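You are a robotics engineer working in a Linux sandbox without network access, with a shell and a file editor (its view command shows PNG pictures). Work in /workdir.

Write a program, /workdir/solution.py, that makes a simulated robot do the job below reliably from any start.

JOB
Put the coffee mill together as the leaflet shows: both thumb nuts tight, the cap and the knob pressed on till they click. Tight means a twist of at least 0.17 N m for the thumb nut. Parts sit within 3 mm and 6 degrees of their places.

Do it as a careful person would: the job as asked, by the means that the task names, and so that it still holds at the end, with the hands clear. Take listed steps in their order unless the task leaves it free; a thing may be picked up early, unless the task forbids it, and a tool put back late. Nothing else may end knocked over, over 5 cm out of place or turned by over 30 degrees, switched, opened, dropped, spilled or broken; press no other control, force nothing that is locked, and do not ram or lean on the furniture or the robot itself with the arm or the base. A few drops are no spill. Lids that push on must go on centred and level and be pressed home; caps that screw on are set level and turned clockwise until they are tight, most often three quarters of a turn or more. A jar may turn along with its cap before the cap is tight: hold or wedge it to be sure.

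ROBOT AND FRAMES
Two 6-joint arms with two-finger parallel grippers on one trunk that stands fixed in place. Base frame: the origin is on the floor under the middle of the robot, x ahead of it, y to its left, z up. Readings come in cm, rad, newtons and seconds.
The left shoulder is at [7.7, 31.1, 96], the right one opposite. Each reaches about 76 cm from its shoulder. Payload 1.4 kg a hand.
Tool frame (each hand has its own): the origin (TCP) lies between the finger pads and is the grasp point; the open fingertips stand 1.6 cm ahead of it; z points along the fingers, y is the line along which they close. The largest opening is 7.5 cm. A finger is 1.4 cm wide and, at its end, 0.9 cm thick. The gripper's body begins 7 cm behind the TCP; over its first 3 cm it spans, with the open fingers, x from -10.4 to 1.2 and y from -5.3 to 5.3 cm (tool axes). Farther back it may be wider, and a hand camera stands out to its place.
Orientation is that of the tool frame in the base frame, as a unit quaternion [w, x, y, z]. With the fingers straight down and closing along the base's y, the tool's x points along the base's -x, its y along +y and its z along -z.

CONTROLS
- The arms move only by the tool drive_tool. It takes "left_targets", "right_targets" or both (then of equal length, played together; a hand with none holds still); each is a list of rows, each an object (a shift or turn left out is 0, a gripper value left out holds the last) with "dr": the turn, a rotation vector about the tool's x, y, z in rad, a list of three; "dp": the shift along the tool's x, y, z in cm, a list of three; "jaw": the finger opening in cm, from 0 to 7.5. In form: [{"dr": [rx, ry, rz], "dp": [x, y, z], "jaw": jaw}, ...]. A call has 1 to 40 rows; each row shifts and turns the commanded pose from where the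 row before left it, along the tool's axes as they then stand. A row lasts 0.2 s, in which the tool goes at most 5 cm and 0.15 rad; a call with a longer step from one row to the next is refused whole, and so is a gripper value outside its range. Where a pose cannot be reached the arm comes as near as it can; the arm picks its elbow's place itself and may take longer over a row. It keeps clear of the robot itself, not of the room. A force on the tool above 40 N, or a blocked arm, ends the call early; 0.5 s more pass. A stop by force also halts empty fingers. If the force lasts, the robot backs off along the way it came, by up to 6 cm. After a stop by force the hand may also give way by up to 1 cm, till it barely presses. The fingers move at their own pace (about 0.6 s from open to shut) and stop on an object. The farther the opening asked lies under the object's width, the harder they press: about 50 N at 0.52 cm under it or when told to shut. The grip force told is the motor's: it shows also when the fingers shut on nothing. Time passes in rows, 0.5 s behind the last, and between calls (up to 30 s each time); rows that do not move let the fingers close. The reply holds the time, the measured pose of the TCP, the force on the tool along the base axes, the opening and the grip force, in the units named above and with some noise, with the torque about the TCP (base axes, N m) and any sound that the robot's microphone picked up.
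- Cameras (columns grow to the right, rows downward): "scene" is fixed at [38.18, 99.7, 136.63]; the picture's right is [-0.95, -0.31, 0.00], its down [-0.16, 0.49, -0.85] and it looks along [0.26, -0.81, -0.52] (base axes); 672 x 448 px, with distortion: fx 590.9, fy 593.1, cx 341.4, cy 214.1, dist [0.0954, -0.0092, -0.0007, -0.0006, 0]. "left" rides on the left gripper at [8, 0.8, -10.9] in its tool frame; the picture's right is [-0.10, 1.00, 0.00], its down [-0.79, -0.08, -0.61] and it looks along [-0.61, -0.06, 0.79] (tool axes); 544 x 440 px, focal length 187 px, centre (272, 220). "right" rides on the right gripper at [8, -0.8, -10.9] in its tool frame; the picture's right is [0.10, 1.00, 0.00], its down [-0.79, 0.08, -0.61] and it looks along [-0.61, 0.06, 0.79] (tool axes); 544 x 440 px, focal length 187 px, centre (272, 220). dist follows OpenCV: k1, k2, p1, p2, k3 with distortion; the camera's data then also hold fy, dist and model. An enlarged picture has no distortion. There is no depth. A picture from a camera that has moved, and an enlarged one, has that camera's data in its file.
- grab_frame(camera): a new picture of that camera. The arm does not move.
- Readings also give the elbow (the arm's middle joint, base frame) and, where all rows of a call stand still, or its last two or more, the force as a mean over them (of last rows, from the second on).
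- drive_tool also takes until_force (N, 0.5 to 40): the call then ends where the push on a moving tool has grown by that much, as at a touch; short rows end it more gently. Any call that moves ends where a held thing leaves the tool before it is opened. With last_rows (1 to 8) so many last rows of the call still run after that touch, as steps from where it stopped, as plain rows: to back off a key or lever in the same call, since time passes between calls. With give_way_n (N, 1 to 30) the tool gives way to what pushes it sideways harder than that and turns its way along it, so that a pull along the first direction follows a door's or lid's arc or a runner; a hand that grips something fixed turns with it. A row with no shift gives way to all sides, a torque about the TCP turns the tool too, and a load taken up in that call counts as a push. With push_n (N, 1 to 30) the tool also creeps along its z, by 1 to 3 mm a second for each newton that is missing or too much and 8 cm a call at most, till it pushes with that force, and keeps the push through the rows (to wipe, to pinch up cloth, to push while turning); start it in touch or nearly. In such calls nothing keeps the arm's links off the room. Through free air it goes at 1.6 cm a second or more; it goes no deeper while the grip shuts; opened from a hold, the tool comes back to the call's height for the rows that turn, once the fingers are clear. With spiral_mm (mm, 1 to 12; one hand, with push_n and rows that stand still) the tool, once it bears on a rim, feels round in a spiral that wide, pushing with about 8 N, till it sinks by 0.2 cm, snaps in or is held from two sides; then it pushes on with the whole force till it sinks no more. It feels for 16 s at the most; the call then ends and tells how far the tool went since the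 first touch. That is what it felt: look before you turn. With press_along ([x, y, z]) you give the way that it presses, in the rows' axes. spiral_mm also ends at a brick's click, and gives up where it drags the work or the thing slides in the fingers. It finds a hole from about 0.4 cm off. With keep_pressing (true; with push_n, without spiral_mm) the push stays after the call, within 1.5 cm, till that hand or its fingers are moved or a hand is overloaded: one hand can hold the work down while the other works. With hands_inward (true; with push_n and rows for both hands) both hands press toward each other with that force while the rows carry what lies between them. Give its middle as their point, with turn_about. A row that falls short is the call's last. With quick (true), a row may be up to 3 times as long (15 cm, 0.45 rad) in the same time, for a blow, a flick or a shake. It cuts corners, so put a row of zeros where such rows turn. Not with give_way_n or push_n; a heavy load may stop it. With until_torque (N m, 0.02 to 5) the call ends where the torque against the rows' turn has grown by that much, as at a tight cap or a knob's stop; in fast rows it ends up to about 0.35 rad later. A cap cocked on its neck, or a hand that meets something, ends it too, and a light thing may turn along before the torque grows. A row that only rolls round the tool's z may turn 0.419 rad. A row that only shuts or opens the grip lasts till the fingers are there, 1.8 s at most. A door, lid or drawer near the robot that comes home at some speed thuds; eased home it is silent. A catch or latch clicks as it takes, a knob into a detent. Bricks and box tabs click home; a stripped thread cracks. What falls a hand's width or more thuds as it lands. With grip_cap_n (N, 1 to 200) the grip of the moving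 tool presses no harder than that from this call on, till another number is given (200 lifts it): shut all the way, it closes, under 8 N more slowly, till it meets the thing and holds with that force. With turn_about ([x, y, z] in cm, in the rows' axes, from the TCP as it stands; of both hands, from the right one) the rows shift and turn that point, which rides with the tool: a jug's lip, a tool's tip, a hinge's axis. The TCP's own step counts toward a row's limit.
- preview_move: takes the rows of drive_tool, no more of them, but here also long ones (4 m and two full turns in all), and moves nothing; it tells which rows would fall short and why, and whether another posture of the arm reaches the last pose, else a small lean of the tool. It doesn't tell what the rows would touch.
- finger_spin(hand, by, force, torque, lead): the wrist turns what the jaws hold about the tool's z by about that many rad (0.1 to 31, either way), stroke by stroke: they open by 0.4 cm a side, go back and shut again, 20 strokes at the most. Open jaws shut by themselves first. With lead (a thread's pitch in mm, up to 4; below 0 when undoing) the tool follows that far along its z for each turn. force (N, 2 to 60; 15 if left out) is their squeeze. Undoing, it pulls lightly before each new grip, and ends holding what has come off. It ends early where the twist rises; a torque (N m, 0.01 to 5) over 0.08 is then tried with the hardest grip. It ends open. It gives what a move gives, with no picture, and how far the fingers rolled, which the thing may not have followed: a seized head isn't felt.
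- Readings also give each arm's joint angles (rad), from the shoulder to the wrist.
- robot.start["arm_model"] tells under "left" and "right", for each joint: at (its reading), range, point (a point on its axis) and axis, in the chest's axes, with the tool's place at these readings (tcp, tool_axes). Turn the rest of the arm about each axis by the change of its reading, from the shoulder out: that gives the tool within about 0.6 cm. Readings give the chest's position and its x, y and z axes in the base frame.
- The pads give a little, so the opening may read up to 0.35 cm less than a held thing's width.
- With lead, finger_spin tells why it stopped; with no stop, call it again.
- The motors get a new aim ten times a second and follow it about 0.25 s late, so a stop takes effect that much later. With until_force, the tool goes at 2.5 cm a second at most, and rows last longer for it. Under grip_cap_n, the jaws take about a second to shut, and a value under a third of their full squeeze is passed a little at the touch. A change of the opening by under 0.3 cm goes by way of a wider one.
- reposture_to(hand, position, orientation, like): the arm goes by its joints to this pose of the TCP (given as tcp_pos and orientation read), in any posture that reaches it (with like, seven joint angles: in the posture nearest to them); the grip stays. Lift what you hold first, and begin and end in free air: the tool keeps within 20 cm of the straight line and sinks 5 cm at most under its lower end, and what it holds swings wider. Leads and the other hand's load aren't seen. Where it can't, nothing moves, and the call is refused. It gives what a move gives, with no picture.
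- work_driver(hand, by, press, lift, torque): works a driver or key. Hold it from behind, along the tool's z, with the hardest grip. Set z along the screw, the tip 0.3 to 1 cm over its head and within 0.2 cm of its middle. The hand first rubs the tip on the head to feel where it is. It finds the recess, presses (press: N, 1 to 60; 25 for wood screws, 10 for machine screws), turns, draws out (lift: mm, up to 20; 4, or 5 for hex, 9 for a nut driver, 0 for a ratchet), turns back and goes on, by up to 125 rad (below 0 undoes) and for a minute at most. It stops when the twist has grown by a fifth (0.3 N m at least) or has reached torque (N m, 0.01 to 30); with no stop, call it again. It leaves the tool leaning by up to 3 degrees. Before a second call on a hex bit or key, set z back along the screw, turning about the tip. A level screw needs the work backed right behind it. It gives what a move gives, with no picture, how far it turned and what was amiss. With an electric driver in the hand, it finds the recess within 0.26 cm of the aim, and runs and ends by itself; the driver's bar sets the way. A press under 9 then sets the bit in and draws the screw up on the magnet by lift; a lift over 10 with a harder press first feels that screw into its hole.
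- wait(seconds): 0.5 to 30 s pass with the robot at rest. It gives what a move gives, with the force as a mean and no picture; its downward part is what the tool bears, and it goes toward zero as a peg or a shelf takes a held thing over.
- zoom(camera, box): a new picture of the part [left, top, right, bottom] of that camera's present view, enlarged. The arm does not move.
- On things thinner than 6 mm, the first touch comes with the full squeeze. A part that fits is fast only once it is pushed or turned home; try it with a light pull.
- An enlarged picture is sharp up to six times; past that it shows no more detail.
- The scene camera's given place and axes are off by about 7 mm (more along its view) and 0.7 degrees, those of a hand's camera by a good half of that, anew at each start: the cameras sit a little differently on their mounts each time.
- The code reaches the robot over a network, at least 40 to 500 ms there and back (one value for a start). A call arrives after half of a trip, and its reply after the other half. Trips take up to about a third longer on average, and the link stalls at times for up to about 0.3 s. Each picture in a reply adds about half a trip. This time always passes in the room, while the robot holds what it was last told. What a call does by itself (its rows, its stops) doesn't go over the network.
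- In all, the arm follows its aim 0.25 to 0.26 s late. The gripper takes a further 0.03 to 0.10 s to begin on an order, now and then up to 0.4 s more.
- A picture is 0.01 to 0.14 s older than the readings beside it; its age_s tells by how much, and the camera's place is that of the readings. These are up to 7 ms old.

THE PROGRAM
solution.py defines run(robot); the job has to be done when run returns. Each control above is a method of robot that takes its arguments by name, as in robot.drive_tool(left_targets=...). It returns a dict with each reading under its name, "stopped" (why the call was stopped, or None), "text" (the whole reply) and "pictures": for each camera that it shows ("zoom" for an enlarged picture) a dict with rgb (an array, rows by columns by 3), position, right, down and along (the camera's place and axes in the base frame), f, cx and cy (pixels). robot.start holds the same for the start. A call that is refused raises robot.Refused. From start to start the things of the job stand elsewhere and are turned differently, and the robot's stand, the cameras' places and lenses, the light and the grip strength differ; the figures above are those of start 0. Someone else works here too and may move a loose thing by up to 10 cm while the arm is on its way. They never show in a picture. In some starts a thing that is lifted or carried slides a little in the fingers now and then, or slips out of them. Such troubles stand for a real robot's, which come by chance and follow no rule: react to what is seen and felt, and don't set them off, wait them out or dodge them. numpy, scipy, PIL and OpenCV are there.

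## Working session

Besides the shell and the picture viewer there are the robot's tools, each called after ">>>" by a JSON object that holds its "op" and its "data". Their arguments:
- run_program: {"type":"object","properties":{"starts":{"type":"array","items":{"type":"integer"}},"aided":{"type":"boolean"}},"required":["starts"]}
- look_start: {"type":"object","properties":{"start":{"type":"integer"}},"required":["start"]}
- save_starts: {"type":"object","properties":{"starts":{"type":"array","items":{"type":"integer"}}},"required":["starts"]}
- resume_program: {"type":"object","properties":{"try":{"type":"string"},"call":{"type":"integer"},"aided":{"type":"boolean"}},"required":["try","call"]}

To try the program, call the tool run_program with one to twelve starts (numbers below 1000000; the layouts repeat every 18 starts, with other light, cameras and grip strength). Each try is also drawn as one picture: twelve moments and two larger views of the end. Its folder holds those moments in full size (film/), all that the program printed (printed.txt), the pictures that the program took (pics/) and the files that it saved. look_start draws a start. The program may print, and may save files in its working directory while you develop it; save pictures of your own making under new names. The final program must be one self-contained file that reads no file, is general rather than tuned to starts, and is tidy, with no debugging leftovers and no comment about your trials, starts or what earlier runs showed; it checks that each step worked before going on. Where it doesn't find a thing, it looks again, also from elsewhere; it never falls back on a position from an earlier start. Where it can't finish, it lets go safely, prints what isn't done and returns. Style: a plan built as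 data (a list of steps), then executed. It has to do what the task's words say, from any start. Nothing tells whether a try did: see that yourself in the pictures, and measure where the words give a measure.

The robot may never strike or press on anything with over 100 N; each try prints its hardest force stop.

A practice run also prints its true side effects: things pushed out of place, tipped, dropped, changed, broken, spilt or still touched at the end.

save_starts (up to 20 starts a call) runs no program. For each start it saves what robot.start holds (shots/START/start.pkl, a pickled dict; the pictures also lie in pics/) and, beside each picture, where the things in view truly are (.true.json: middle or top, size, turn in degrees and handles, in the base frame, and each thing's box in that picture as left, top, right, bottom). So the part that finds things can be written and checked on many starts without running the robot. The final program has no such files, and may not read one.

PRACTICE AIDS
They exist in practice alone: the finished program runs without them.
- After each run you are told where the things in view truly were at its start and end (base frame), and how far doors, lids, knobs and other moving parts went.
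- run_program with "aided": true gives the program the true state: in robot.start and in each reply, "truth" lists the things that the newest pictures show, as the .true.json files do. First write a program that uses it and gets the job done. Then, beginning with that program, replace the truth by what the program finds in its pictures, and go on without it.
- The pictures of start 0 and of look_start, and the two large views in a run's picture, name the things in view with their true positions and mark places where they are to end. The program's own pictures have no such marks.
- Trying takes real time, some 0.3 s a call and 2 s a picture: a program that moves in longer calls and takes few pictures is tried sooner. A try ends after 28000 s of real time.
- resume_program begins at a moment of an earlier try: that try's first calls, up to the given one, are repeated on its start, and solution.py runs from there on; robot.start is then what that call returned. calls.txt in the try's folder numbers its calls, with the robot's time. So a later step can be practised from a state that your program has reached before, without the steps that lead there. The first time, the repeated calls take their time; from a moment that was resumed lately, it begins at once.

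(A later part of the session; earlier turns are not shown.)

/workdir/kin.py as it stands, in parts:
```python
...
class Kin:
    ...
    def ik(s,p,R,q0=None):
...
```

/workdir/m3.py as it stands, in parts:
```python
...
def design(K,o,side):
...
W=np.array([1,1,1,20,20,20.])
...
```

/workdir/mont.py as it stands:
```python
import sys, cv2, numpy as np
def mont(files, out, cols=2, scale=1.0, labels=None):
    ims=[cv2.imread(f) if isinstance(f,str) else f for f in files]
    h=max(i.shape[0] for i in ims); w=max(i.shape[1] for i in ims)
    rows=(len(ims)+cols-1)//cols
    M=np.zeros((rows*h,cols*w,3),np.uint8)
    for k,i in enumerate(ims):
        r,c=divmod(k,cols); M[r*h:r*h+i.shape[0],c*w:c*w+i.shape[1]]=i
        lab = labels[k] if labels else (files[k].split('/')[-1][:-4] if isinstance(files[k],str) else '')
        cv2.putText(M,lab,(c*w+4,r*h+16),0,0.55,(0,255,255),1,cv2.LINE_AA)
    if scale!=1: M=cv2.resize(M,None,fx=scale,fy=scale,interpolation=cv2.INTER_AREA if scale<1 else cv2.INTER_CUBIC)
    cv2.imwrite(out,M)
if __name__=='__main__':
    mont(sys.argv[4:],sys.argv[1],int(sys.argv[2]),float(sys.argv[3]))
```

```bash
cd /workdir; export OMP_NUM_THREADS=1; cat > m4.py <<'EOF'
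from m3 import *
data=[]
for i in (0,1,2,4,6,9,12,15):
    model,out=pickle.load(open(f'cal{i}.pkl','rb'))
    for side in ('left','right'):
        K=Kin(model[side],np.array([0,0,96.])); D=[]; prev=None
        for o in out:
            if o['side']!=side: continue
            J,M,tau,e,q=design(K,o,side); c=o['T0'][:3,3]
            Bm=np.eye(6); Bm[:3,3:]=np.cross(np.eye(3),c-[45,0,85]).T
            qc=K.ik(o['cp'],o['cR'],q)[0]
            d=dict(J=J,M=M,tau=tau,e=e,q=q,B=Bm,dq=np.zeros(6) if prev is None else np.tanh((q-prev)/.005),lag=np.tanh((qc-q)/.003)); prev=q
            if o['s']>.7 and o['m']>.5: D.append(d)
        data.append((i,side,D))
T={'off':(lambda d:d['J'],[2*DEG]*6),'cam':(lambda d:d['M'],[.25]*3+[.3*DEG]*3),'base':(lambda d:d['B'],[2]*3+[1*DEG]*3),'shift':(lambda d:d['B'][:,:3],[2]*3),
'grav':(lambda d:d['J']*d['tau'],[.5*DEG]*6),'gain':(lambda d:d['J']*(d['q']-[0,.4,1.4,1,1.57,0]),[.02]*6),'back':(lambda d:d['J']*d['dq'],[.2*DEG]*6),'lag':(lambda d:d['J']*d['lag'],[.2*DEG]*6)}
def test(keys,verbose=False):
    R=[];X=[]
    for i,side,D in data:
        A=np.vstack([W[:,None]*np.hstack([T[k][0](d) for k in keys]) for d in D]); b=np.concatenate([W*d['e'] for d in D]); pr=np.concatenate([T[k][1] for k in keys])
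        x=np.linalg.solve(A.T@A/.05**2+np.diag(pr**-2.),A.T@b/.05**2); r=(b-A@x).reshape(-1,6)/W; R.append(r); X.append(x)
    R=np.vstack(R); print(keys,(R.std(0)[:3]*10).round(2),'mm',(R.std(0)[3:]/DEG).round(2))
    if verbose:
        X=np.array(X); k0=0
        for k in keys:
            n=len(T[k][1]); x=X[:,k0:k0+n]/np.where(np.array(T[k][1])<.1,DEG,1); k0+=n; print('  ',k,'mean',x.mean(0),'std',x.std(0))
if __name__=='__main__':
  for keys in (['off','cam'],['off','cam','shift'],['off','cam','base'],['off','cam','gain'],['off','cam','shift','grav'],['off','cam','shift','back'],['off','cam','shift','lag'],['off','cam','shift','back','grav']): test(keys)
  test(['off','cam','base','back','grav','gain'],True)
EOF
python m4.py
```

```text
['off', 'cam'] [1.93 2.85 2.09] mm [0.38 0.24 0.22]
['off', 'cam', 'shift'] [1.14 1.4  1.14] mm [0.3  0.21 0.22]
['off', 'cam', 'base'] [1.11 1.4  0.89] mm [0.17 0.21 0.21]
['off', 'cam', 'gain'] [1.5  1.77 1.3 ] mm [0.31 0.28 0.41]
['off', 'cam', 'shift', 'grav'] [1.07 1.38 1.1 ] mm [0.29 0.19 0.22]
['off', 'cam', 'shift', 'back'] [1.09 1.17 1.1 ] mm [0.29 0.21 0.19]
['off', 'cam', 'shift', 'lag'] [1.08 1.22 1.06] mm [0.29 0.22 0.18]
['off', 'cam', 'shift', 'back', 'grav'] [1.01 1.16 1.05] mm [0.28 0.19 0.19]
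['off', 'cam', 'base', 'back', 'grav', 'gain'] [0.93 1.12 0.81] mm [0.16 0.18 0.15]
   off mean [ 0.06 -0.09  1.33  0.28  0.21 -0.57] std [0.39 0.95 1.47 2.32 1.54 2.8 ]
   cam mean [-0.   -0.19 -0.16 -0.09 -0.02 -0.02] std [0.32 0.34 0.61 0.26 0.28 0.25]
   base mean [ 0.49  0.16  0.68  0.02 -1.09  0.07] std [0.95 0.41 0.37 0.25 0.36 0.14]
   back mean [-0.16 -0.05 -0.03 -0.01 -0.05 -0.02] std [0.02 0.05 0.05 0.02 0.02 0.03]
   grav mean [ 0.    0.06 -0.16  0.47  0.02 -0.01] std [0.   0.1  0.21 0.69 0.09 0.01]
   gain mean [ 0.14  0.3   0.22 -0.03 -0.63  0.07] std [0.18 0.6  0.41 0.55 0.3  0.25]
```

```bash
cd /workdir && ls -la && cat src/a_geom.py
```

```text
total 448
drwxr-xr-x  8 agent agent  4096 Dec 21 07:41 .
drwxr-xr-x 22 root  root   4096 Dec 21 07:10 ..
-rw-r--r--  1 agent agent   600 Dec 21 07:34 P1.pkl
drwxr-xr-x  2 agent agent  4096 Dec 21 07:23 __pycache__
-rw-r--r--  1 agent agent 38233 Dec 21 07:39 cal0.pkl
-rw-r--r--  1 agent agent 38233 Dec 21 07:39 cal1.pkl
-rw-r--r--  1 agent agent 38233 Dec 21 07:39 cal12.pkl
-rw-r--r--  1 agent agent 38233 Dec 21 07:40 cal15.pkl
-rw-r--r--  1 agent agent 38233 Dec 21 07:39 cal2.pkl
-rw-r--r--  1 agent agent 38233 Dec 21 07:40 cal4.pkl
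-rw-r--r--  1 agent agent 38233 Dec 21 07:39 cal6.pkl
-rw-r--r--  1 agent agent 38233 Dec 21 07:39 cal9.pkl
-rw-r--r--  1 agent agent  2055 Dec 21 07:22 dev0.py
-rw-r--r--  1 agent agent  3809 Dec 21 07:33 devlib.py
-rw-r--r--  1 agent agent  1432 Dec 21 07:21 kin.py
-rw-r--r--  1 agent agent  2033 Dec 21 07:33 m1.py
-rw-r--r--  1 agent agent   805 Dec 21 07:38 m2.py
-rw-r--r--  1 agent agent  1406 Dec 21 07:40 m3.py
-rw-r--r--  1 agent agent  1980 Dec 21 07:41 m4.py
-rw-r--r--  1 agent agent   812 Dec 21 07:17 mont.py
drwxr-xr-x  2 agent agent  4096 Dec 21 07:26 pics
drwxr-xr-x 15 agent agent  4096 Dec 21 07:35 runs
-rw-r--r--  1 agent agent  2641 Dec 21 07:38 shapes0.py
drwxr-xr-x 20 agent agent  4096 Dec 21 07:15 shots
-rw-r--r--  1 agent agent  1068 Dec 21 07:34 solution.py
drwxr-xr-x  2 agent agent  4096 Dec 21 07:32 src
drwxr-xr-x  3 agent agent  4096 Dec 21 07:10 start0
-rw-r--r--  1 agent agent 45477 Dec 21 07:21 truth0.pkl
import math

import cv2
import numpy as np
from scipy.spatial import ConvexHull
from scipy.spatial.transform import Rotation

cv2.setNumThreads(1)


# ---------------------------------------------------------------- poses (cm, rad, 4 x 4 matrices)

UP = np.array([0.0, 0.0, 1.0])
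DEG = math.pi / 180


def norm(v):
    return float(np.linalg.norm(v))


def unit(v):
    return np.asarray(v, float) / norm(v)


def wrap(angle, period=2 * math.pi):
    return (angle + period / 2) % period - period / 2


def rot(vector):
    return cv2.Rodrigues(np.asarray(vector, float))[0]


def rotvec(matrix):
    return Rotation.from_matrix(matrix).as_rotvec()


def pose(position=(0, 0, 0), turn=None):
    """A pose from a position and either a rotation matrix or an angle about the vertical."""
    T = np.eye(4)
    T[:3, 3] = position
    if turn is not None:
        T[:3, :3] = turn if np.ndim(turn) else rot(UP * turn)
    return T


def inv(T):
    return pose(-T[:3, :3].T @ T[:3, 3], T[:3, :3].T)


def apply(T, points):
    return np.asarray(points, float) @ T[:3, :3].T + T[:3, 3]


def from_twist(x):
    return pose(x[:3], rot(x[3:]))


def to_twist(T):
    return np.r_[T[:3, 3], rotvec(T[:3, :3])]


def shifted(T, shift):
    return pose(T[:3, 3] + shift, T[:3, :3])


def turned(T, vector, about):
    """T turned by a rotation vector (base axes) about a point."""
    R = rot(vector)
    return pose(R @ (T[:3, 3] - about) + about, R @ T[:3, :3])


def yaw_of(T):
    return math.atan2(T[1, 0] - T[0, 1], T[0, 0] + T[1, 1])


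def lean_of(T):
    return math.acos(np.clip(T[2, 2], -1, 1))


def tool_pose(position, heading, tilt):
    """Fingers leaning forward by tilt toward the heading, closing along a level line."""
    return pose(position, rot(UP * heading) @ rot([0, -tilt, 0]) @ np.diag([-1.0, 1.0, -1.0]))


def heading_of(tool):
    return math.atan2(-tool[0, 1], tool[1, 1])


# ---------------------------------------------------------------- shapes

def loft(rings):
    """A closed solid through rings of points, from the bottom ring out, up and in to the top ring."""
    rings = np.asarray(rings, float)
    m, n = rings.shape[:2]
    points = np.vstack([rings.reshape(-1, 3), rings[0].mean(0), rings[-1].mean(0)])
    i = np.arange(n)
    j = (i + 1) % n
    faces = [np.c_[j, i, np.full(n, m * n)], np.c_[i + (m - 1) * n, j + (m - 1) * n, np.full(n, m * n + 1)]]
    for k in range(0, (m - 1) * n, n):
        faces += [np.c_[i + k, j + k, j + k + n], np.c_[i + k, j + k + n, i + k + n]]
    return points, np.vstack(faces)


def circle(radius, z, n=40):
    a = np.arange(n) * 2 * math.pi / n
    return np.c_[radius * np.cos(a), radius * np.sin(a), np.full(n, z)]


def rectangle(half_x, half_y, z, corner=0.0):
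    if not corner:
        return np.array([[half_x, half_y, z], [-half_x, half_y, z], [-half_x, -half_y, z], [half_x, -half_y, z]])
    a = (np.arange(4)[:, None] + np.linspace(0, 1, 5)).ravel() * math.pi / 2
    return np.repeat(rectangle(half_x - corner, half_y - corner, z), 5, 0) + corner * np.c_[np.cos(a), np.sin(a), 0 * a]


def lathe(*profile, n=40):
    return loft([circle(r, z, n) for r, z in profile])


def block(half_x, half_y, low, high, corner=0.0, fillet=0.0):
    if not fillet:
        return loft([rectangle(half_x, half_y, z, corner) for z in (low, high)])
    arc = [(fillet * (1 - math.sin(a)), fillet * (1 - math.cos(a))) for a in np.linspace(0, math.pi / 2, 4)]
    levels = [(inset, low + rise) for inset, rise in arc] + [(inset, high - rise) for inset, rise in arc[::-1]]
    return loft([rectangle(half_x - d, half_y - d, z, max(corner - d, 0.01)) for d, z in levels])


def placed(solid, position, turn=None):
    return apply(pose(position, turn), solid[0]), solid[1]


def hull(points):
    points = np.asarray(points, float)
    found = ConvexHull(points)
    faces = found.simplices.copy()
    a, b, c = points[faces].transpose(1, 0, 2)
    flip = (np.cross(b - a, c - a) * found.equations[:, :3]).sum(1) < 0
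    faces[flip] = faces[flip, ::-1]
    return points, faces


class Shape:
    """Solids, plus closed lines drawn on them, that can tell which edges a camera sees."""

    def __init__(self, solids, lines=(), crease=40 * DEG):
        starts = np.cumsum([0] + [len(points) for points, _ in solids] + [len(line) for line in lines])
        self.points = np.vstack([points for points, _ in solids] + list(lines))
        self.faces = np.vstack([faces + start for (_, faces), start in zip(solids, starts)])
        a, b, c = self.points[self.faces].transpose(1, 0, 2)
        normals = np.cross(b - a, c - a)
        self.areas = np.linalg.norm(normals, axis=1) + 1e-12
        self.normals = normals / self.areas[:, None]
        self.levels = (self.normals * a).sum(1)
        edges = np.sort(self.faces[:, [0, 1, 1, 2, 2, 0]].reshape(-1, 2), axis=1)
        order = np.lexsort(edges.T)
        self.edges = edges[order[::2]]
        self.sides = order.reshape(-1, 2) // 3
        self.sharp = (self.normals[self.sides[:, 0]] * self.normals[self.sides[:, 1]]).sum(1) < math.cos(crease)
        loops = [start + np.arange(len(line)) for line, start in zip(lines, starts[len(solids):])]
        self.lines = np.vstack([np.zeros((0, 2), int)] + [np.c_[loop, np.roll(loop, 1)] for loop in loops])
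        self.low, self.high = self.points.min(0), self.points.max(0)
        self.middle = (self.low + self.high) / 2
        self.reach = float(np.linalg.norm(self.points - self.middle, axis=1).max())

    def edges_from(self, eye):
        front = (self.normals @ eye > self.levels)[self.sides]
        return np.vstack([self.edges[(front[:, 0] != front[:, 1]) | (self.sharp & front[:, 0])], self.lines])

    def hides(self, eye, points, slack=0.08):
        """Which of the points lie behind this shape, seen from the eye."""
        rays = points - eye
        lengths = np.linalg.norm(rays, axis=1)
        rays = rays / lengths[:, None]
        along = rays @ (self.middle - eye)
        near = np.flatnonzero(norm(self.middle - eye) ** 2 - along ** 2 < self.reach ** 2)
        hidden = np.zeros(len(points), bool)
        front = self.normals @ eye > self.levels
        if len(near) and front.any():
            a, b, c = (self.points[self.faces[front]] - eye).transpose(1, 0, 2)
            d = rays[near]
            ray, face = np.nonzero((d @ np.cross(a, b).T <= 0) & (d @ np.cross(b, c).T <= 0) & (d @ np.cross(c, a).T <= 0))
            normals = self.normals[front][face]
            depth = (normals * a[face]).sum(1) / np.minimum((normals * d[ray]).sum(1), -1e-9)
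            hidden[near[ray[(depth > 0) & (depth < lengths[near[ray]] - slack)]]] = True
        return hidden
```

```bash
cd /workdir && cat src/b_fit.py && cat devlib.py && cat shapes0.py
```

```text
# ---------------------------------------------------------------- fitting shapes to pictures

def spread(shift, turn):
    """Information matrix for standard deviations of shift (cm) and turn (degrees) along a body's own axes."""
    return np.diag(np.r_[np.broadcast_to(shift, 3), np.broadcast_to(turn, 3) * DEG] ** -2.0)


class Body:
    """A pose in its parent's frame, or in the base frame, with an optional shape."""

    def __init__(self, name, shape=None, T=None, parent=None):
        self.name, self.shape, self.parent = name, shape, parent
        self.T = np.eye(4) if T is None else T

    def chain(self):
        return [self] + (self.parent.chain() if self.parent else [])

    @property
    def world(self):
        return self.parent.world @ self.T if self.parent else self.T

    @property
    def place(self):
        return self.world[:3, 3]

    def attach(self, parent):
        T = self.world
        self.parent, self.T = parent, inv(parent.world) @ T if parent else T


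class Picture:
    """An undistorted picture taken by a camera body, with its colour gradients."""

    def __init__(self, data, camera):
        self.camera, self.rgb, self.f = camera, data["rgb"], float(data["f"])
        self.centre = np.array([data["cx"] - 0.5, data["cy"] - 0.5])
        self.size = np.array(self.rgb.shape[1::-1])
        self.smooth = cv2.GaussianBlur(self.rgb.astype(np.float32), (0, 0), 0.8)
        self.gx = cv2.Sobel(self.smooth, -1, 1, 0, scale=1 / 8)
        self.gy = cv2.Sobel(self.smooth, -1, 0, 1, scale=1 / 8)
        self.grain = float(np.quantile(np.linalg.norm(self.gx[::3, ::3], axis=2), 0.3))
        self.maps = {}

    def pixels(self, local):
        return self.centre + self.f * local[..., :2] / np.maximum(local[..., 2:], 0.5)

    def project(self, points):
        return self.pixels(apply(inv(self.camera.world), points))

    def inside(self, uv, margin=3):
        return ((uv > margin) & (uv < self.size - 1 - margin)).all(-1)

    @staticmethod
    def read(image, uv):
        return cv2.remap(image, uv.astype(np.float32), None, cv2.INTER_LINEAR, borderMode=cv2.BORDER_REPLICATE)

    def strength(self, rise, brightness):
        ratio = np.maximum(rise, 0) / (1.2 * self.grain + 0.25 + 0.008 * brightness)
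        return ratio ** 2 / (ratio ** 2 + 2)

    def crossings(self, uv, normals, width):
        """The sharp edges along short lines through the points: their offsets and strengths."""
        steps = np.arange(-width - 3, width + 4)
        line = uv[:, None] + steps[:, None] * normals[:, None]
        side = 1.5 * normals[:, None, ::-1] * [1, -1]
        gx, gy = (sum(self.read(g, line + k * side) for k in (-1, 0, 1)) / 3 for g in (self.gx, self.gy))
        nx, ny = normals.T[:, :, None, None].astype(np.float32)
        across = np.linalg.norm(gx * nx + gy * ny, axis=2)
        along = np.linalg.norm(gy * nx - gx * ny, axis=2)[:, 3:-3]
        mid, before, after = across[:, 3:-3], across[:, 2:-4], across[:, 4:-2]
        rise = mid - np.minimum(across[:, :-6], across[:, 6:]) - 1.2 * along
        weight = self.strength(rise, self.read(self.smooth, line[:, 3:-3]).mean(2)) * ((mid >= before) & (mid > after))
        weight *= self.inside(line[:, 3:-3], 1) * (0.4 + 0.6 * mid / (mid.max(1, keepdims=True) + 1e-6))
        offset = steps[3:-3] + np.clip(0.5 * (before - after) / np.minimum(before - 2 * mid + after, -1e-6), -0.5, 0.5)
        best = np.argsort(-weight, axis=1)[:, :5]
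        return np.take_along_axis(offset, best, 1), np.take_along_axis(weight, best, 1)

    def edge_maps(self, slack):
        """For eight directions, how strong an edge lies within slack pixels of each pixel."""
        if not self.maps:
            xx, xy, yy = (self.gx ** 2).sum(2), (self.gx * self.gy).sum(2), (self.gy ** 2).sum(2)
            size = np.sqrt(xx + yy)
            rise = size - cv2.morphologyEx(size, cv2.MORPH_OPEN, np.ones((7, 7), np.uint8))
            strong = self.strength(0.7 * rise, self.smooth.mean(2))
            angle = np.arctan2(2 * xy, xx - yy)
            self.maps[0] = [(255 * strong * np.clip(4 * np.cos(angle - k * math.pi / 4) - 2.6, 0, 1)).astype(np.uint8)
                            for k in range(8)]
        if slack not in self.maps:
            disc = cv2.getStructuringElement(cv2.MORPH_ELLIPSE, (2 * slack + 1,) * 2)
            self.maps[slack] = [cv2.blur(cv2.dilate(layer, disc), (slack | 1,) * 2) for layer in self.maps[0]]
        return np.asarray(self.maps[slack])


class Outline:
    """Points spread evenly over those edges of a body that a picture should show."""

    def __init__(self, picture, body, others=(), count=250):
        self.picture, self.body = picture, body
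        shape, eye = body.shape, picture.camera.place
        view = inv(picture.camera.world) @ body.world
        edges = shape.edges_from(inv(view)[:3, 3])
        ends = apply(view, shape.points[edges])
        uv = picture.pixels(ends)
        lengths = np.linalg.norm(uv[:, 1] - uv[:, 0], axis=1) * (ends[..., 2] > 2).all(1)
        lengths *= ((uv.max(1) > 0) & (uv.min(1) < picture.size)).all(1)
        total = np.cumsum(lengths) + 1e-9
        marks = np.arange(0.5, total[-1], max(2.5, total[-1] / (4 * count)))
        which = np.searchsorted(total, marks)
        edges, share = edges[which], ((total[which] - marks) / lengths[which])[:, None]
        a, b = shape.points[edges[:, 0]], shape.points[edges[:, 1]]
        points = a + share * (b - a)
        keep = np.flatnonzero(picture.inside(picture.pixels(apply(view, points))))
        for other in [body] + [o for o in others if o is not body]:
            if len(keep):
                back = inv(other.world)
                keep = keep[~other.shape.hides(apply(back, eye), apply(back @ body.world, points[keep]))]
        if len(keep) > count:
            keep = keep[np.linspace(0, len(keep) - 1, count).astype(int)]
        self.edges, self.share, self.points = edges[keep], share[keep], points[keep]
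        self.tangents = ((b - a) / np.linalg.norm(b - a, axis=1, keepdims=True))[keep]

    def __len__(self):
        return len(self.points)

    def project(self):
        view = inv(self.picture.camera.world) @ self.body.world
        local = apply(view, self.points)
        uv = self.picture.pixels(local)
        run = self.picture.pixels(local + 0.01 * self.tangents @ view[:3, :3].T) - uv
        return local, uv, run[:, ::-1] * [1, -1] / (np.linalg.norm(run, axis=1, keepdims=True) + 1e-12)

    def search(self, width):
        local, self.uv, self.normals = self.project()
        self.scale = self.picture.f / max(float(np.median(local[:, 2])), 2.0)
        self.width = int(np.clip(width * self.scale, 3, 40))
        self.offsets, self.weights = self.picture.crossings(self.uv, self.normals, self.width)

    def misfit(self, sigma):
        """Per point, the softly chosen distance to an edge in pixels and the trust in it."""
        self.local, uv, _ = self.project()
        gaps = self.offsets - ((uv - self.uv) * self.normals).sum(1, keepdims=True)
        likely = self.weights * np.exp(-0.5 * (gaps / sigma) ** 2)
        total = likely.sum(1)
        return (likely * gaps).sum(1) / (total + 1e-9), total / (total + 0.15)

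    def pull(self):
        """How each point's pixel distance changes with its position in the base frame."""
        depth = np.maximum(self.local[:, 2:], 0.5)
        back = -(self.normals * self.local[:, :2]).sum(1, keepdims=True) / depth
        return self.picture.f / depth * np.c_[self.normals, back] @ self.picture.camera.world[:3, :3].T

    def jacobian(self, free):
        pull, points = self.pull(), apply(self.body.world, self.points)
        J = np.zeros((len(self), 6 * len(free)))
        for k, body in enumerate(free):
            sign = (body in self.body.chain()) - (body in self.picture.camera.chain())
            if sign:
                T = body.world
                J[:, 6 * k:6 * k + 6] = sign * np.c_[pull @ T[:3, :3], np.cross(points - T[:3, 3], pull) @ T[:3, :3]]
        return J

    def scores(self, shifts, slack):
        """Edge support for the body under each shift (base frame), with slack in cm."""
        local, _, normals = self.project()
        picture = self.picture
        maps = picture.edge_maps(int(np.clip(round(slack * picture.f / np.median(local[:, 2])), 1, 12)))
        layer = np.round(np.arctan2(normals[:, 1], normals[:, 0]) * 8 / math.pi).astype(int) % 8
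        moves = (shifts @ picture.camera.world[:3, :3]).astype(np.float32)
        uv = picture.pixels(local.astype(np.float32) + moves[:, None])
        u, v = np.clip(uv + 0.5, 0, picture.size - 1).astype(int).transpose(2, 0, 1)
        return (maps[layer, v, u] * picture.inside(uv, 1)).mean(1) / 255


class Fit:
    """Moves the free bodies until the edges of the seen ones match the pictures.

    views: (picture, body) pairs; priors: body -> (expected pose, information matrix);
    width: how far the edges may be off at first, in cm.
    """

    def __init__(self, views, priors, others=(), width=0.3):
        self.free = list(priors)
        self.covariance = np.linalg.inv(self.prior(priors)[0])
        for band in [w for w in (width, width / 3) if w > 0.1] + [0.06]:
            self.outlines = [o for o in (Outline(picture, body, others) for picture, body in views) if len(o) > 5]
            for outline in self.outlines:
                outline.search(band)
            for share in (0.5, 0.5, 0.35, 0.25, 0.18, 0.12):
                self.step(priors, share)
        self.support = {}
        for outline in self.outlines:
            trust = outline.misfit(self.noise(outline) + 0.3)[1]
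            self.support.setdefault(outline.body, []).append(trust)

    @staticmethod
    def noise(outline):
        return math.hypot(0.5, 0.012 * outline.scale)

    def prior(self, priors):
        H, g = np.zeros((6 * len(self.free),) * 2), np.zeros(6 * len(self.free))
        for k, body in enumerate(self.free):
            expected, information = priors[body]
            part = slice(6 * k, 6 * k + 6)
            H[part, part], g[part] = information, information @ to_twist(inv(body.T) @ expected)
        return H, g

    def step(self, priors, share):
        H, g = self.prior(priors)
        for outline in self.outlines:
            sigma = max(share * outline.width, self.noise(outline))
            gaps, trust = outline.misfit(sigma)
            J = outline.jacobian(self.free)
            weights = trust / sigma ** 2 * min(0.5, 40 / len(outline))
            H += J.T @ (J * weights[:, None])
            g += J.T @ (gaps * weights)
        self.covariance = np.linalg.inv(H)
        for body, change in zip(self.free, (self.covariance @ g).reshape(-1, 6)):
            body.T = body.T @ from_twist(change)

    def match(self, body):
        """The share of the body's visible edges that were found, from 0 to about 0.85."""
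        trust = np.concatenate(self.support.get(body, [[]]))
        return float(trust.mean()) if len(trust) > 15 else 0.0

    def information(self, body):
        k = 6 * self.free.index(body)
        return np.linalg.inv(self.covariance[k:k + 6, k:k + 6])
import glob, json, pickle, os, sys
exec(open('/workdir/src/a_geom.py').read()); exec(open('/workdir/src/b_fit.py').read())
from mont import mont
np.set_printoptions(precision=2,suppress=True,linewidth=200)
TRUTH=pickle.load(open('/workdir/truth0.pkl','rb'))
def loadpic(f,cam=None):
    d=json.load(open(f[:-4]+'.json')); d['rgb']=cv2.imread(f)[:,:,::-1].copy()
    R=Rotation.from_matrix(np.array([d['right'],d['down'],d['along']]).T).as_matrix()
    T=pose(d['position'],R)
    p=Picture(d,cam or Body('cam',None,T)); p.T0=T; p.file=f
    return p
def draw(pic,bodies,others=(),scale=2,gamma=0.6,flip=True,count=500):
    im=(255*(pic.rgb[:,:,::-1]/255.)**gamma).astype(np.uint8)
    im=cv2.resize(im,None,fx=scale,fy=scale,interpolation=cv2.INTER_CUBIC)
    for b in bodies:
        o=Outline(pic,b,list(others)+list(bodies),count)
        if len(o)<2: continue
        o.search(0.06); g,t=o.misfit(Fit.noise(o)+0.3)
        for (u,v),tt in zip(o.uv,t):
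            cv2.circle(im,(int(((u+.5)*scale-.5)*16),int(((v+.5)*scale-.5)*16)),14,(0,255,0) if tt>0.5 else (255,0,255),-1,cv2.LINE_AA,4)
    return im[::-1,::-1].copy() if flip else im
def grid(r,step,dims=3):
    a=np.arange(-r,r+1e-9,step); return np.stack(np.meshgrid(*[a]*dims),-1).reshape(-1,dims)
def coarse(pics,bodies,others=(),r=1.8,step=0.2):
    G=grid(r,step); s=0
    for p in pics:
        for b in bodies:
            o=Outline(p,b,list(bodies)+list(others),120)
            if len(o)>10: s=s+o.scores(G,step*0.7)*len(o)
    if np.ndim(s): pics[0].camera.T=shifted(pics[0].camera.T,-G[np.argmax(s-np.linalg.norm(G,axis=1))])
def bundle(P,names,builders,views,priors,others=(),bands=(0.4,0.2,0.1,0.06,0.06),psig=0.5,count=400):
    """builders: body->fn(P); views: (picture, body[, occluders])"""
    free=list(priors); n=6*len(free); P0=dict(P)
    for band in bands:
        for b,fn in builders.items(): b.shape=fn(P)
        outs=[Outline(v[0],v[1],v[2] if len(v)>2 else others,count) for v in views]; outs=[o for o in outs if len(o)>5]
        for o in outs: o.search(band)
        cache={}
        for b,fn in builders.items():
            if fn not in cache: cache[fn]=np.array([(fn({**P,k:P[k]+1e-3}).points-b.shape.points)/1e-3 for k in names])
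        for o in outs:
            if o.body in builders:
                d=cache[builders[o.body]]; o.dP=d[:,o.edges[:,0]]*(1-o.share)+d[:,o.edges[:,1]]*o.share
            else: o.dP=np.zeros((len(names),len(o),3))
        for share in (0.5,0.5,0.35,0.25,0.18,0.12):
            H=np.zeros((n+len(names),)*2); g=np.zeros(len(H))
            for k,b in enumerate(free):
                e,I=priors[b]; s=slice(6*k,6*k+6); H[s,s]=I; g[s]=I@to_twist(inv(b.T)@e)
            for k,nm in enumerate(names): H[n+k,n+k]=psig**-2; g[n+k]=(P0[nm]-P[nm])*psig**-2
            for o in outs:
                sigma=max(share*o.width,Fit.noise(o)); gaps,trust=o.misfit(sigma)
                J=np.c_[o.jacobian(free),np.einsum('knd,nd->nk',o.dP,o.pull()@o.body.world[:3,:3])]
                w=trust/sigma**2*0.3
                H+=J.T@(J*w[:,None]); g+=J.T@(gaps*w)
            C=np.linalg.inv(H); x=C@g
            for k,b in enumerate(free): b.T=b.T@from_twist(x[6*k:6*k+6])
            for k,nm in enumerate(names): P[nm]+=x[n+k]
            for o in outs: o.points=o.points+np.einsum('knd,k->nd',o.dP,x[n:])
    for b,fn in builders.items(): b.shape=fn(P)
    print(', '.join(f'{nm}={P[nm]:.3f}({np.sqrt(C[n+k,n+k])*1000:.0f})' for k,nm in enumerate(names)))
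    return outs
def groups(run):
    """pictures of a run grouped by camera pose"""
    out=[]
    for f in sorted(glob.glob(f'/workdir/runs/{run}/pics/*.png')):
        p=loadpic(f)
        if out and np.abs(out[-1][0].T0-p.T0).max()<0.04: p.camera=out[-1][0].camera; out[-1].append(p)
        else: out.append([p])
    return out
from devlib import *
P=dict(mx=7.5,my=5.5,mh=9.4,bh=0.8,bc=1.2,bf=0.2,px=2.3,sx=6.0,sr=0.3,ox=2.9,o0=1.2,o1=5.0,lx=3.2,l0=6.2,l1=8.2,
  t1x=13,t1y=16,t2x=13,t2y=15,th=0.8,tc=1.5,tf=0.2)
def front(hx,z0,z1,y): return np.array([[hx,y,z0],[-hx,y,z0],[-hx,y,z1],[hx,y,z1]])
def mill(p):
    stud=lathe((p['sr'],p['mh']),(p['sr'],11.1),(p['sr']-.08,11.2),n=16)
    return Shape([block(8.5,6.5,0,p['bh'],p['bc'],p['bf']),block(p['mx'],p['my'],p['bh'],p['mh']),placed(stud,(p['sx'],0,0)),placed(stud,(-p['sx'],0,0))],
       [rectangle(p['px'],p['px'],p['mh']),front(p['ox'],p['o0'],p['o1'],-p['my']),front(p['lx'],p['l0'],p['l1'],-p['my']-.02)])
def tray1(p): return Shape([block(p['t1x'],p['t1y'],0,p['th'],p['tc'],p['tf'])])
def tray2(p): return Shape([block(p['t2x'],p['t2y'],0,p['th'],p['tc'],p['tf'])])
def truth_pose(i,name,k=0):
    t=[t for t in TRUTH[i] if t['name']==name][k]
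    return pose([t['centre'][0],t['centre'][1],t['foot_top_z'][0]],t['yaw']*DEG)
def mount0(side):
    s=1 if side=='left' else -1
    return pose([8,.8*s,-10.9],Rotation.from_matrix(np.array([[-.1*s,1,0],[-.79,-.08*s,-.61],[-.61,-.06*s,.79]]).T).as_matrix())
def rough_hand(jaw=7.5):
    f=lambda s:hull([[x,s*(jaw/2+y),z] for x,y,z in [(.5,-.2,1.9),(-.6,-.2,1.9),(.5,.5,1.9),(-.6,.5,1.9),(1.5,-.2,-7),(1.5,4.2,-7),(-7,4.2,-7),(-7,-.2,-7)]])
    return Shape([f(1),f(-1),placed(block(5.8,6,-10.2,-6.8),(-4.6,0,0))])
TR={0:((55.8,38.1,-88),(53.6,-18.2,-91)),1:((53.9,40.1,-88),(54.2,-16.4,-84)),2:((50.8,38.6,-91),(50.1,-17.6,-90)),4:((49,37.6,-85),(50,-15.5,-87)),5:((48.3,35.4,-90),(48.1,-14.5,-88)),
6:((53.5,34.7,-91),(54.7,-23,-85)),9:((50.6,38.8,-89),(50.8,-18,-92)),12:((50.9,43.7,-91),(52,-12.3,-95)),15:((53.6,30.6,-92),(54.8,-23.3,-81))}
P.update(pickle.load(open('/workdir/P1.pkl','rb')))
def furniture(i):
    return [Body('mill',mill(P),truth_pose(i,'coffee mill'))]+[Body('tray',tray1(P),pose([x,y,74],a*DEG)) for x,y,a in TR[i]]
RH=rough_hand()
def locate(p,bodies,side,wide=True):
    cam=p.camera; T0=cam.T.copy(); oth=bodies+[Body('hand',RH,inv(mount0(side)),cam)]
    best=None
    starts=[np.zeros(3)]+([np.array(v)*3.5*DEG for v in grid(1,1) if np.abs(v).sum()>0] if wide else [])
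    for v in starts:
        cam.T=turned(T0,v,T0[:3,3])
        Fit([(p,b) for b in bodies],{cam:(T0,spread(1,3))},oth,width=2.0 if wide else .8)
        f=Fit([(p,b) for b in bodies],{cam:(T0,spread(1,3))},oth,width=.4)
        s=np.mean(np.concatenate([t for b in f.support.values() for t in b]))
        if best is None or s>best[0]: best=(s,cam.T.copy(),f)
        if s>0.72 and (f.match(bodies[0])>0.55): break
    cam.T=best[1]; return best[0],best[2]
```

```bash
cd /workdir && cat dev0.py && cat kin.py && cat mont.py && cat solution.py && ls runs runs/004_start0/pics | head -120
```

```text
import numpy as np, time, json
from kin import *
def quat_R(q): return Rot.from_quat([q[1],q[2],q[3],q[0]]).as_matrix()
class Arm:
    def __init__(s,robot,h):
        s.r=robot; s.h=h; s.take(robot.start); s.cp=s.p.copy(); s.cR=s.R.copy()
        s.K=Kin(robot.start['arm_model'][h],np.array([0,0,96.])) if 'arm_model' in robot.start else None
        s.base=np.array([6,30 if h=='left' else -30.])
    def take(s,r):
        s.p=np.array(r[s.h+'_tcp_pos'],float); s.R=quat_R(r[s.h+'_orientation']); s.last=r
    def az(s,p): return np.degrees(np.arctan2(p[1]-s.base[1],p[0]-s.base[0]))
    def go(s,p,R=None,step=4.0,hold=1,n=None,jaw=None,**kw):
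        R=s.cR if R is None else R
        p=np.array(p,float)
        rv=Rot.from_matrix(s.cR.T@R).as_rotvec()
        n=n or max(1,int(np.ceil(max(np.linalg.norm(p-s.cp)/step,np.linalg.norm(rv)/0.14))))
        rows=[]; Rk=s.cR
        for k in range(n):
            rows.append(dict(dp=(Rk.T@(p-s.cp)/n).tolist(),dr=(rv/n).tolist())); Rk=Rk@Rot.from_rotvec(rv/n).as_matrix()
        rows+=[dict(dp=[0,0,0])]*hold
        if jaw is not None: rows[0]['jaw']=jaw
        t=time.time()
        r=s.r.drive_tool(**{s.h+'_targets':rows},**kw)
        s.cp=p; s.cR=R; s.take(r)
        short=[l for l in r['text'].split('\n') if 'reach' in l]
        print(s.h,'cmd',p.round(2),'err',(s.p-p).round(2),'rot',np.degrees(Rot.from_matrix(s.R@R.T).as_rotvec()).round(2),'F',r[s.h+'_wrist_force'],r['stopped'],r['clock'],round(time.time()-t,2),short)
        if short or r['stopped']: s.cp=s.p.copy(); s.cR=s.R.copy()
        return r
    def pix(s,c):
        sg=1 if s.h=='left' else -1
        C=s.p+s.R@np.array([8,0.8*sg,-10.9]); Rc=np.array([[-.1*sg,1,0],[-.79,-.08*sg,-.61],[-.61,-.06*sg,.79]])@s.R.T
        x=Rc@(np.array(c)-C); return np.array([272,220])+186.8*x[:2]/x[2], x[2]
    def zoom(s,c,rad):
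        uv,d=s.pix(c); h=max(36.7,186.8*rad/d); w=h*544/440
        uv=np.clip(uv,[w,h],[544-w,440-h])
        return s.r.zoom(camera=s.h,box=[float(uv[0]-w),float(uv[1]-h),float(uv[0]+w),float(uv[1]+h)])
import numpy as np
from scipy.spatial.transform import Rotation as Rot
def unit(v): return v/np.linalg.norm(v)
def rotvec(v): return Rot.from_rotvec(v).as_matrix()
class Kin:
    def __init__(s, model, chest):
        keep=[0,1,3,4,5,6]
        s.at=np.array(model['at'])[keep]; s.range=np.array(model['range'])[keep]
        s.pt=np.array(model['point'])[keep]+chest
        s.ax=np.array([unit(np.array(model['axis'][k])) for k in keep])
        s.tcp=np.array(model['tcp'])+chest
        s.R0=Rot.from_matrix(np.array(model['tool_axes']).T).as_matrix()
    def fk(s,q):
        R=np.eye(3); t=np.zeros(3); pts=[]; axs=[]
        for k in range(6):
            p=R@s.pt[k]+t; a=R@s.ax[k]; pts.append(p); axs.append(a)
            Q=rotvec(a*(q[k]-s.at[k])); R=Q@R; t=Q@(t-p)+p
        return R@s.tcp+t, R@s.R0, np.array(pts), np.array(axs)
    def ik(s,p,R,q0=None):
        q=s.at.copy() if q0 is None else q0.copy()
        for it in range(60):
            pp,RR,pts,axs=s.fk(q)
            e=np.r_[p-pp,20*Rot.from_matrix(R@RR.T).as_rotvec()]
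            if np.linalg.norm(e)<0.02: break
            J=np.r_[np.cross(axs,pp-pts).T,20*axs.T]
            dq=np.linalg.solve(J.T@J+0.5*np.eye(6),J.T@e)
            q=np.clip(q+dq*min(1,0.4/np.abs(dq).max()),s.range[:,0],s.range[:,1])
        return q,np.linalg.norm(e)
def tool(head,tilt):
    return Rot.from_euler('ZY',[head,-tilt],degrees=True).as_matrix()@np.diag([-1.,1,-1])
import sys, cv2, numpy as np
def mont(files, out, cols=2, scale=1.0, labels=None):
    ims=[cv2.imread(f) if isinstance(f,str) else f for f in files]
    h=max(i.shape[0] for i in ims); w=max(i.shape[1] for i in ims)
    rows=(len(ims)+cols-1)//cols
    M=np.zeros((rows*h,cols*w,3),np.uint8)
    for k,i in enumerate(ims):
        r,c=divmod(k,cols); M[r*h:r*h+i.shape[0],c*w:c*w+i.shape[1]]=i
        lab = labels[k] if labels else (files[k].split('/')[-1][:-4] if isinstance(files[k],str) else '')
        cv2.putText(M,lab,(c*w+4,r*h+16),0,0.55,(0,255,255),1,cv2.LINE_AA)
    if scale!=1: M=cv2.resize(M,None,fx=scale,fy=scale,interpolation=cv2.INTER_AREA if scale<1 else cv2.INTER_CUBIC)
    cv2.imwrite(out,M)
if __name__=='__main__':
    mont(sys.argv[4:],sys.argv[1],int(sys.argv[2]),float(sys.argv[3]))
import sys; sys.path.insert(0,'/workdir')
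from dev0 import *
import pickle, io, contextlib
def run(robot):
    t0=time.time()
    rng=np.random.default_rng(1); log=[]
    L=Arm(robot,'left'); R=Arm(robot,'right')
    def snap(A):
        r=robot.grab_frame(camera=A.h); log.append((A.h,{k:v for k,v in A.last.items() if k!='pictures'},r['pictures'][A.h],A.cp.copy(),A.cR.copy()))
    with contextlib.redirect_stdout(io.StringIO()):
      R.go([30,-35,98],tool(0,20)); L.go([35,35,98],tool(0,20))
      for A,ys in ((L,(0,45)),(R,(-30,8))):
        n=0
        while n<16:
            p=np.array([rng.uniform(36,55),rng.uniform(*ys),rng.uniform(90,101)]); R_=tool(A.az(p)+rng.uniform(-30,30),rng.uniform(10,45))
            q,e=A.K.ik(p+[1.5,0,1.5],R_)
            if e>.05: continue
            n+=1
            A.go(p,R_); snap(A)
            if n%2==0:
                A.go(p+rng.uniform(-1,1,3)); snap(A)
        A.go([32,35*np.sign(A.base[1]),98],tool(0,20))
    pickle.dump((robot.start['arm_model'],log),open('log.pkl','wb'))
    print('wall',t0,time.time()-t0)
runs:
002_start0
003_start0
004_start0
004_start5
005_start0
006_start0
006_start1
006_start12
006_start15
006_start2
006_start4
006_start6
006_start9

runs/004_start0/pics:
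000_left.json
000_left.png
000_right.json
000_right.png
000_scene.json
000_scene.png
006_left.json
006_left.png
007_zoom.json
007_zoom.png
011_left.json
011_left.png
012_zoom.json
012_zoom.png
017_left.json
017_left.png
018_zoom.json
018_zoom.png
023_left.json
023_left.png
024_zoom.json
024_zoom.png
029_left.json
029_left.png
030_zoom.json
030_zoom.png
035_left.json
035_left.png
036_zoom.json
036_zoom.png
040_left.json
040_left.png
041_zoom.json
041_zoom.png
046_left.json
046_left.png
047_zoom.json
047_zoom.png
052_left.json
052_left.png
053_zoom.json
053_zoom.png
054_zoom.json
054_zoom.png
055_zoom.json
055_zoom.png
061_left.json
061_left.png
062_zoom.json
062_zoom.png
063_zoom.json
063_zoom.png
068_left.json
068_left.png
069_zoom.json
069_zoom.png
073_left.json
073_left.png
074_zoom.json
074_zoom.png
082_right.json
082_right.png
083_zoom.json
083_zoom.png
087_right.json
087_right.png
088_zoom.json
088_zoom.png
093_right.json
093_right.png
094_zoom.json
094_zoom.png
099_right.json
099_right.png
100_zoom.json
100_zoom.png
105_right.json
105_right.png
106_zoom.json
106_zoom.png
110_right.json
110_right.png
111_zoom.json
111_zoom.png
116_right.json
116_right.png
117_zoom.json
117_zoom.png
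122_right.json
122_right.png
123_zoom.json
123_zoom.png
128_right.json
128_right.png
129_zoom.json
129_zoom.png
130_zoom.json
130_zoom.png
```

```bash
cd /workdir && mkdir -p v && python mont.py v/a.png 4 0.8 runs/004_start0/pics/{007,012,018,024,030,036,041,047,053,054,055,062,063,069,074}_zoom.png && python mont.py v/b.png 4 0.8 runs/004_start0/pics/{083,088,094,100,106,111,117,123,129,130}_zoom.png && ls start0 start0/pics
```

```text
start0:
pics

start0/pics:
000_left.json
000_left.png
000_right.json
000_right.png
000_scene.json
000_scene.png
```

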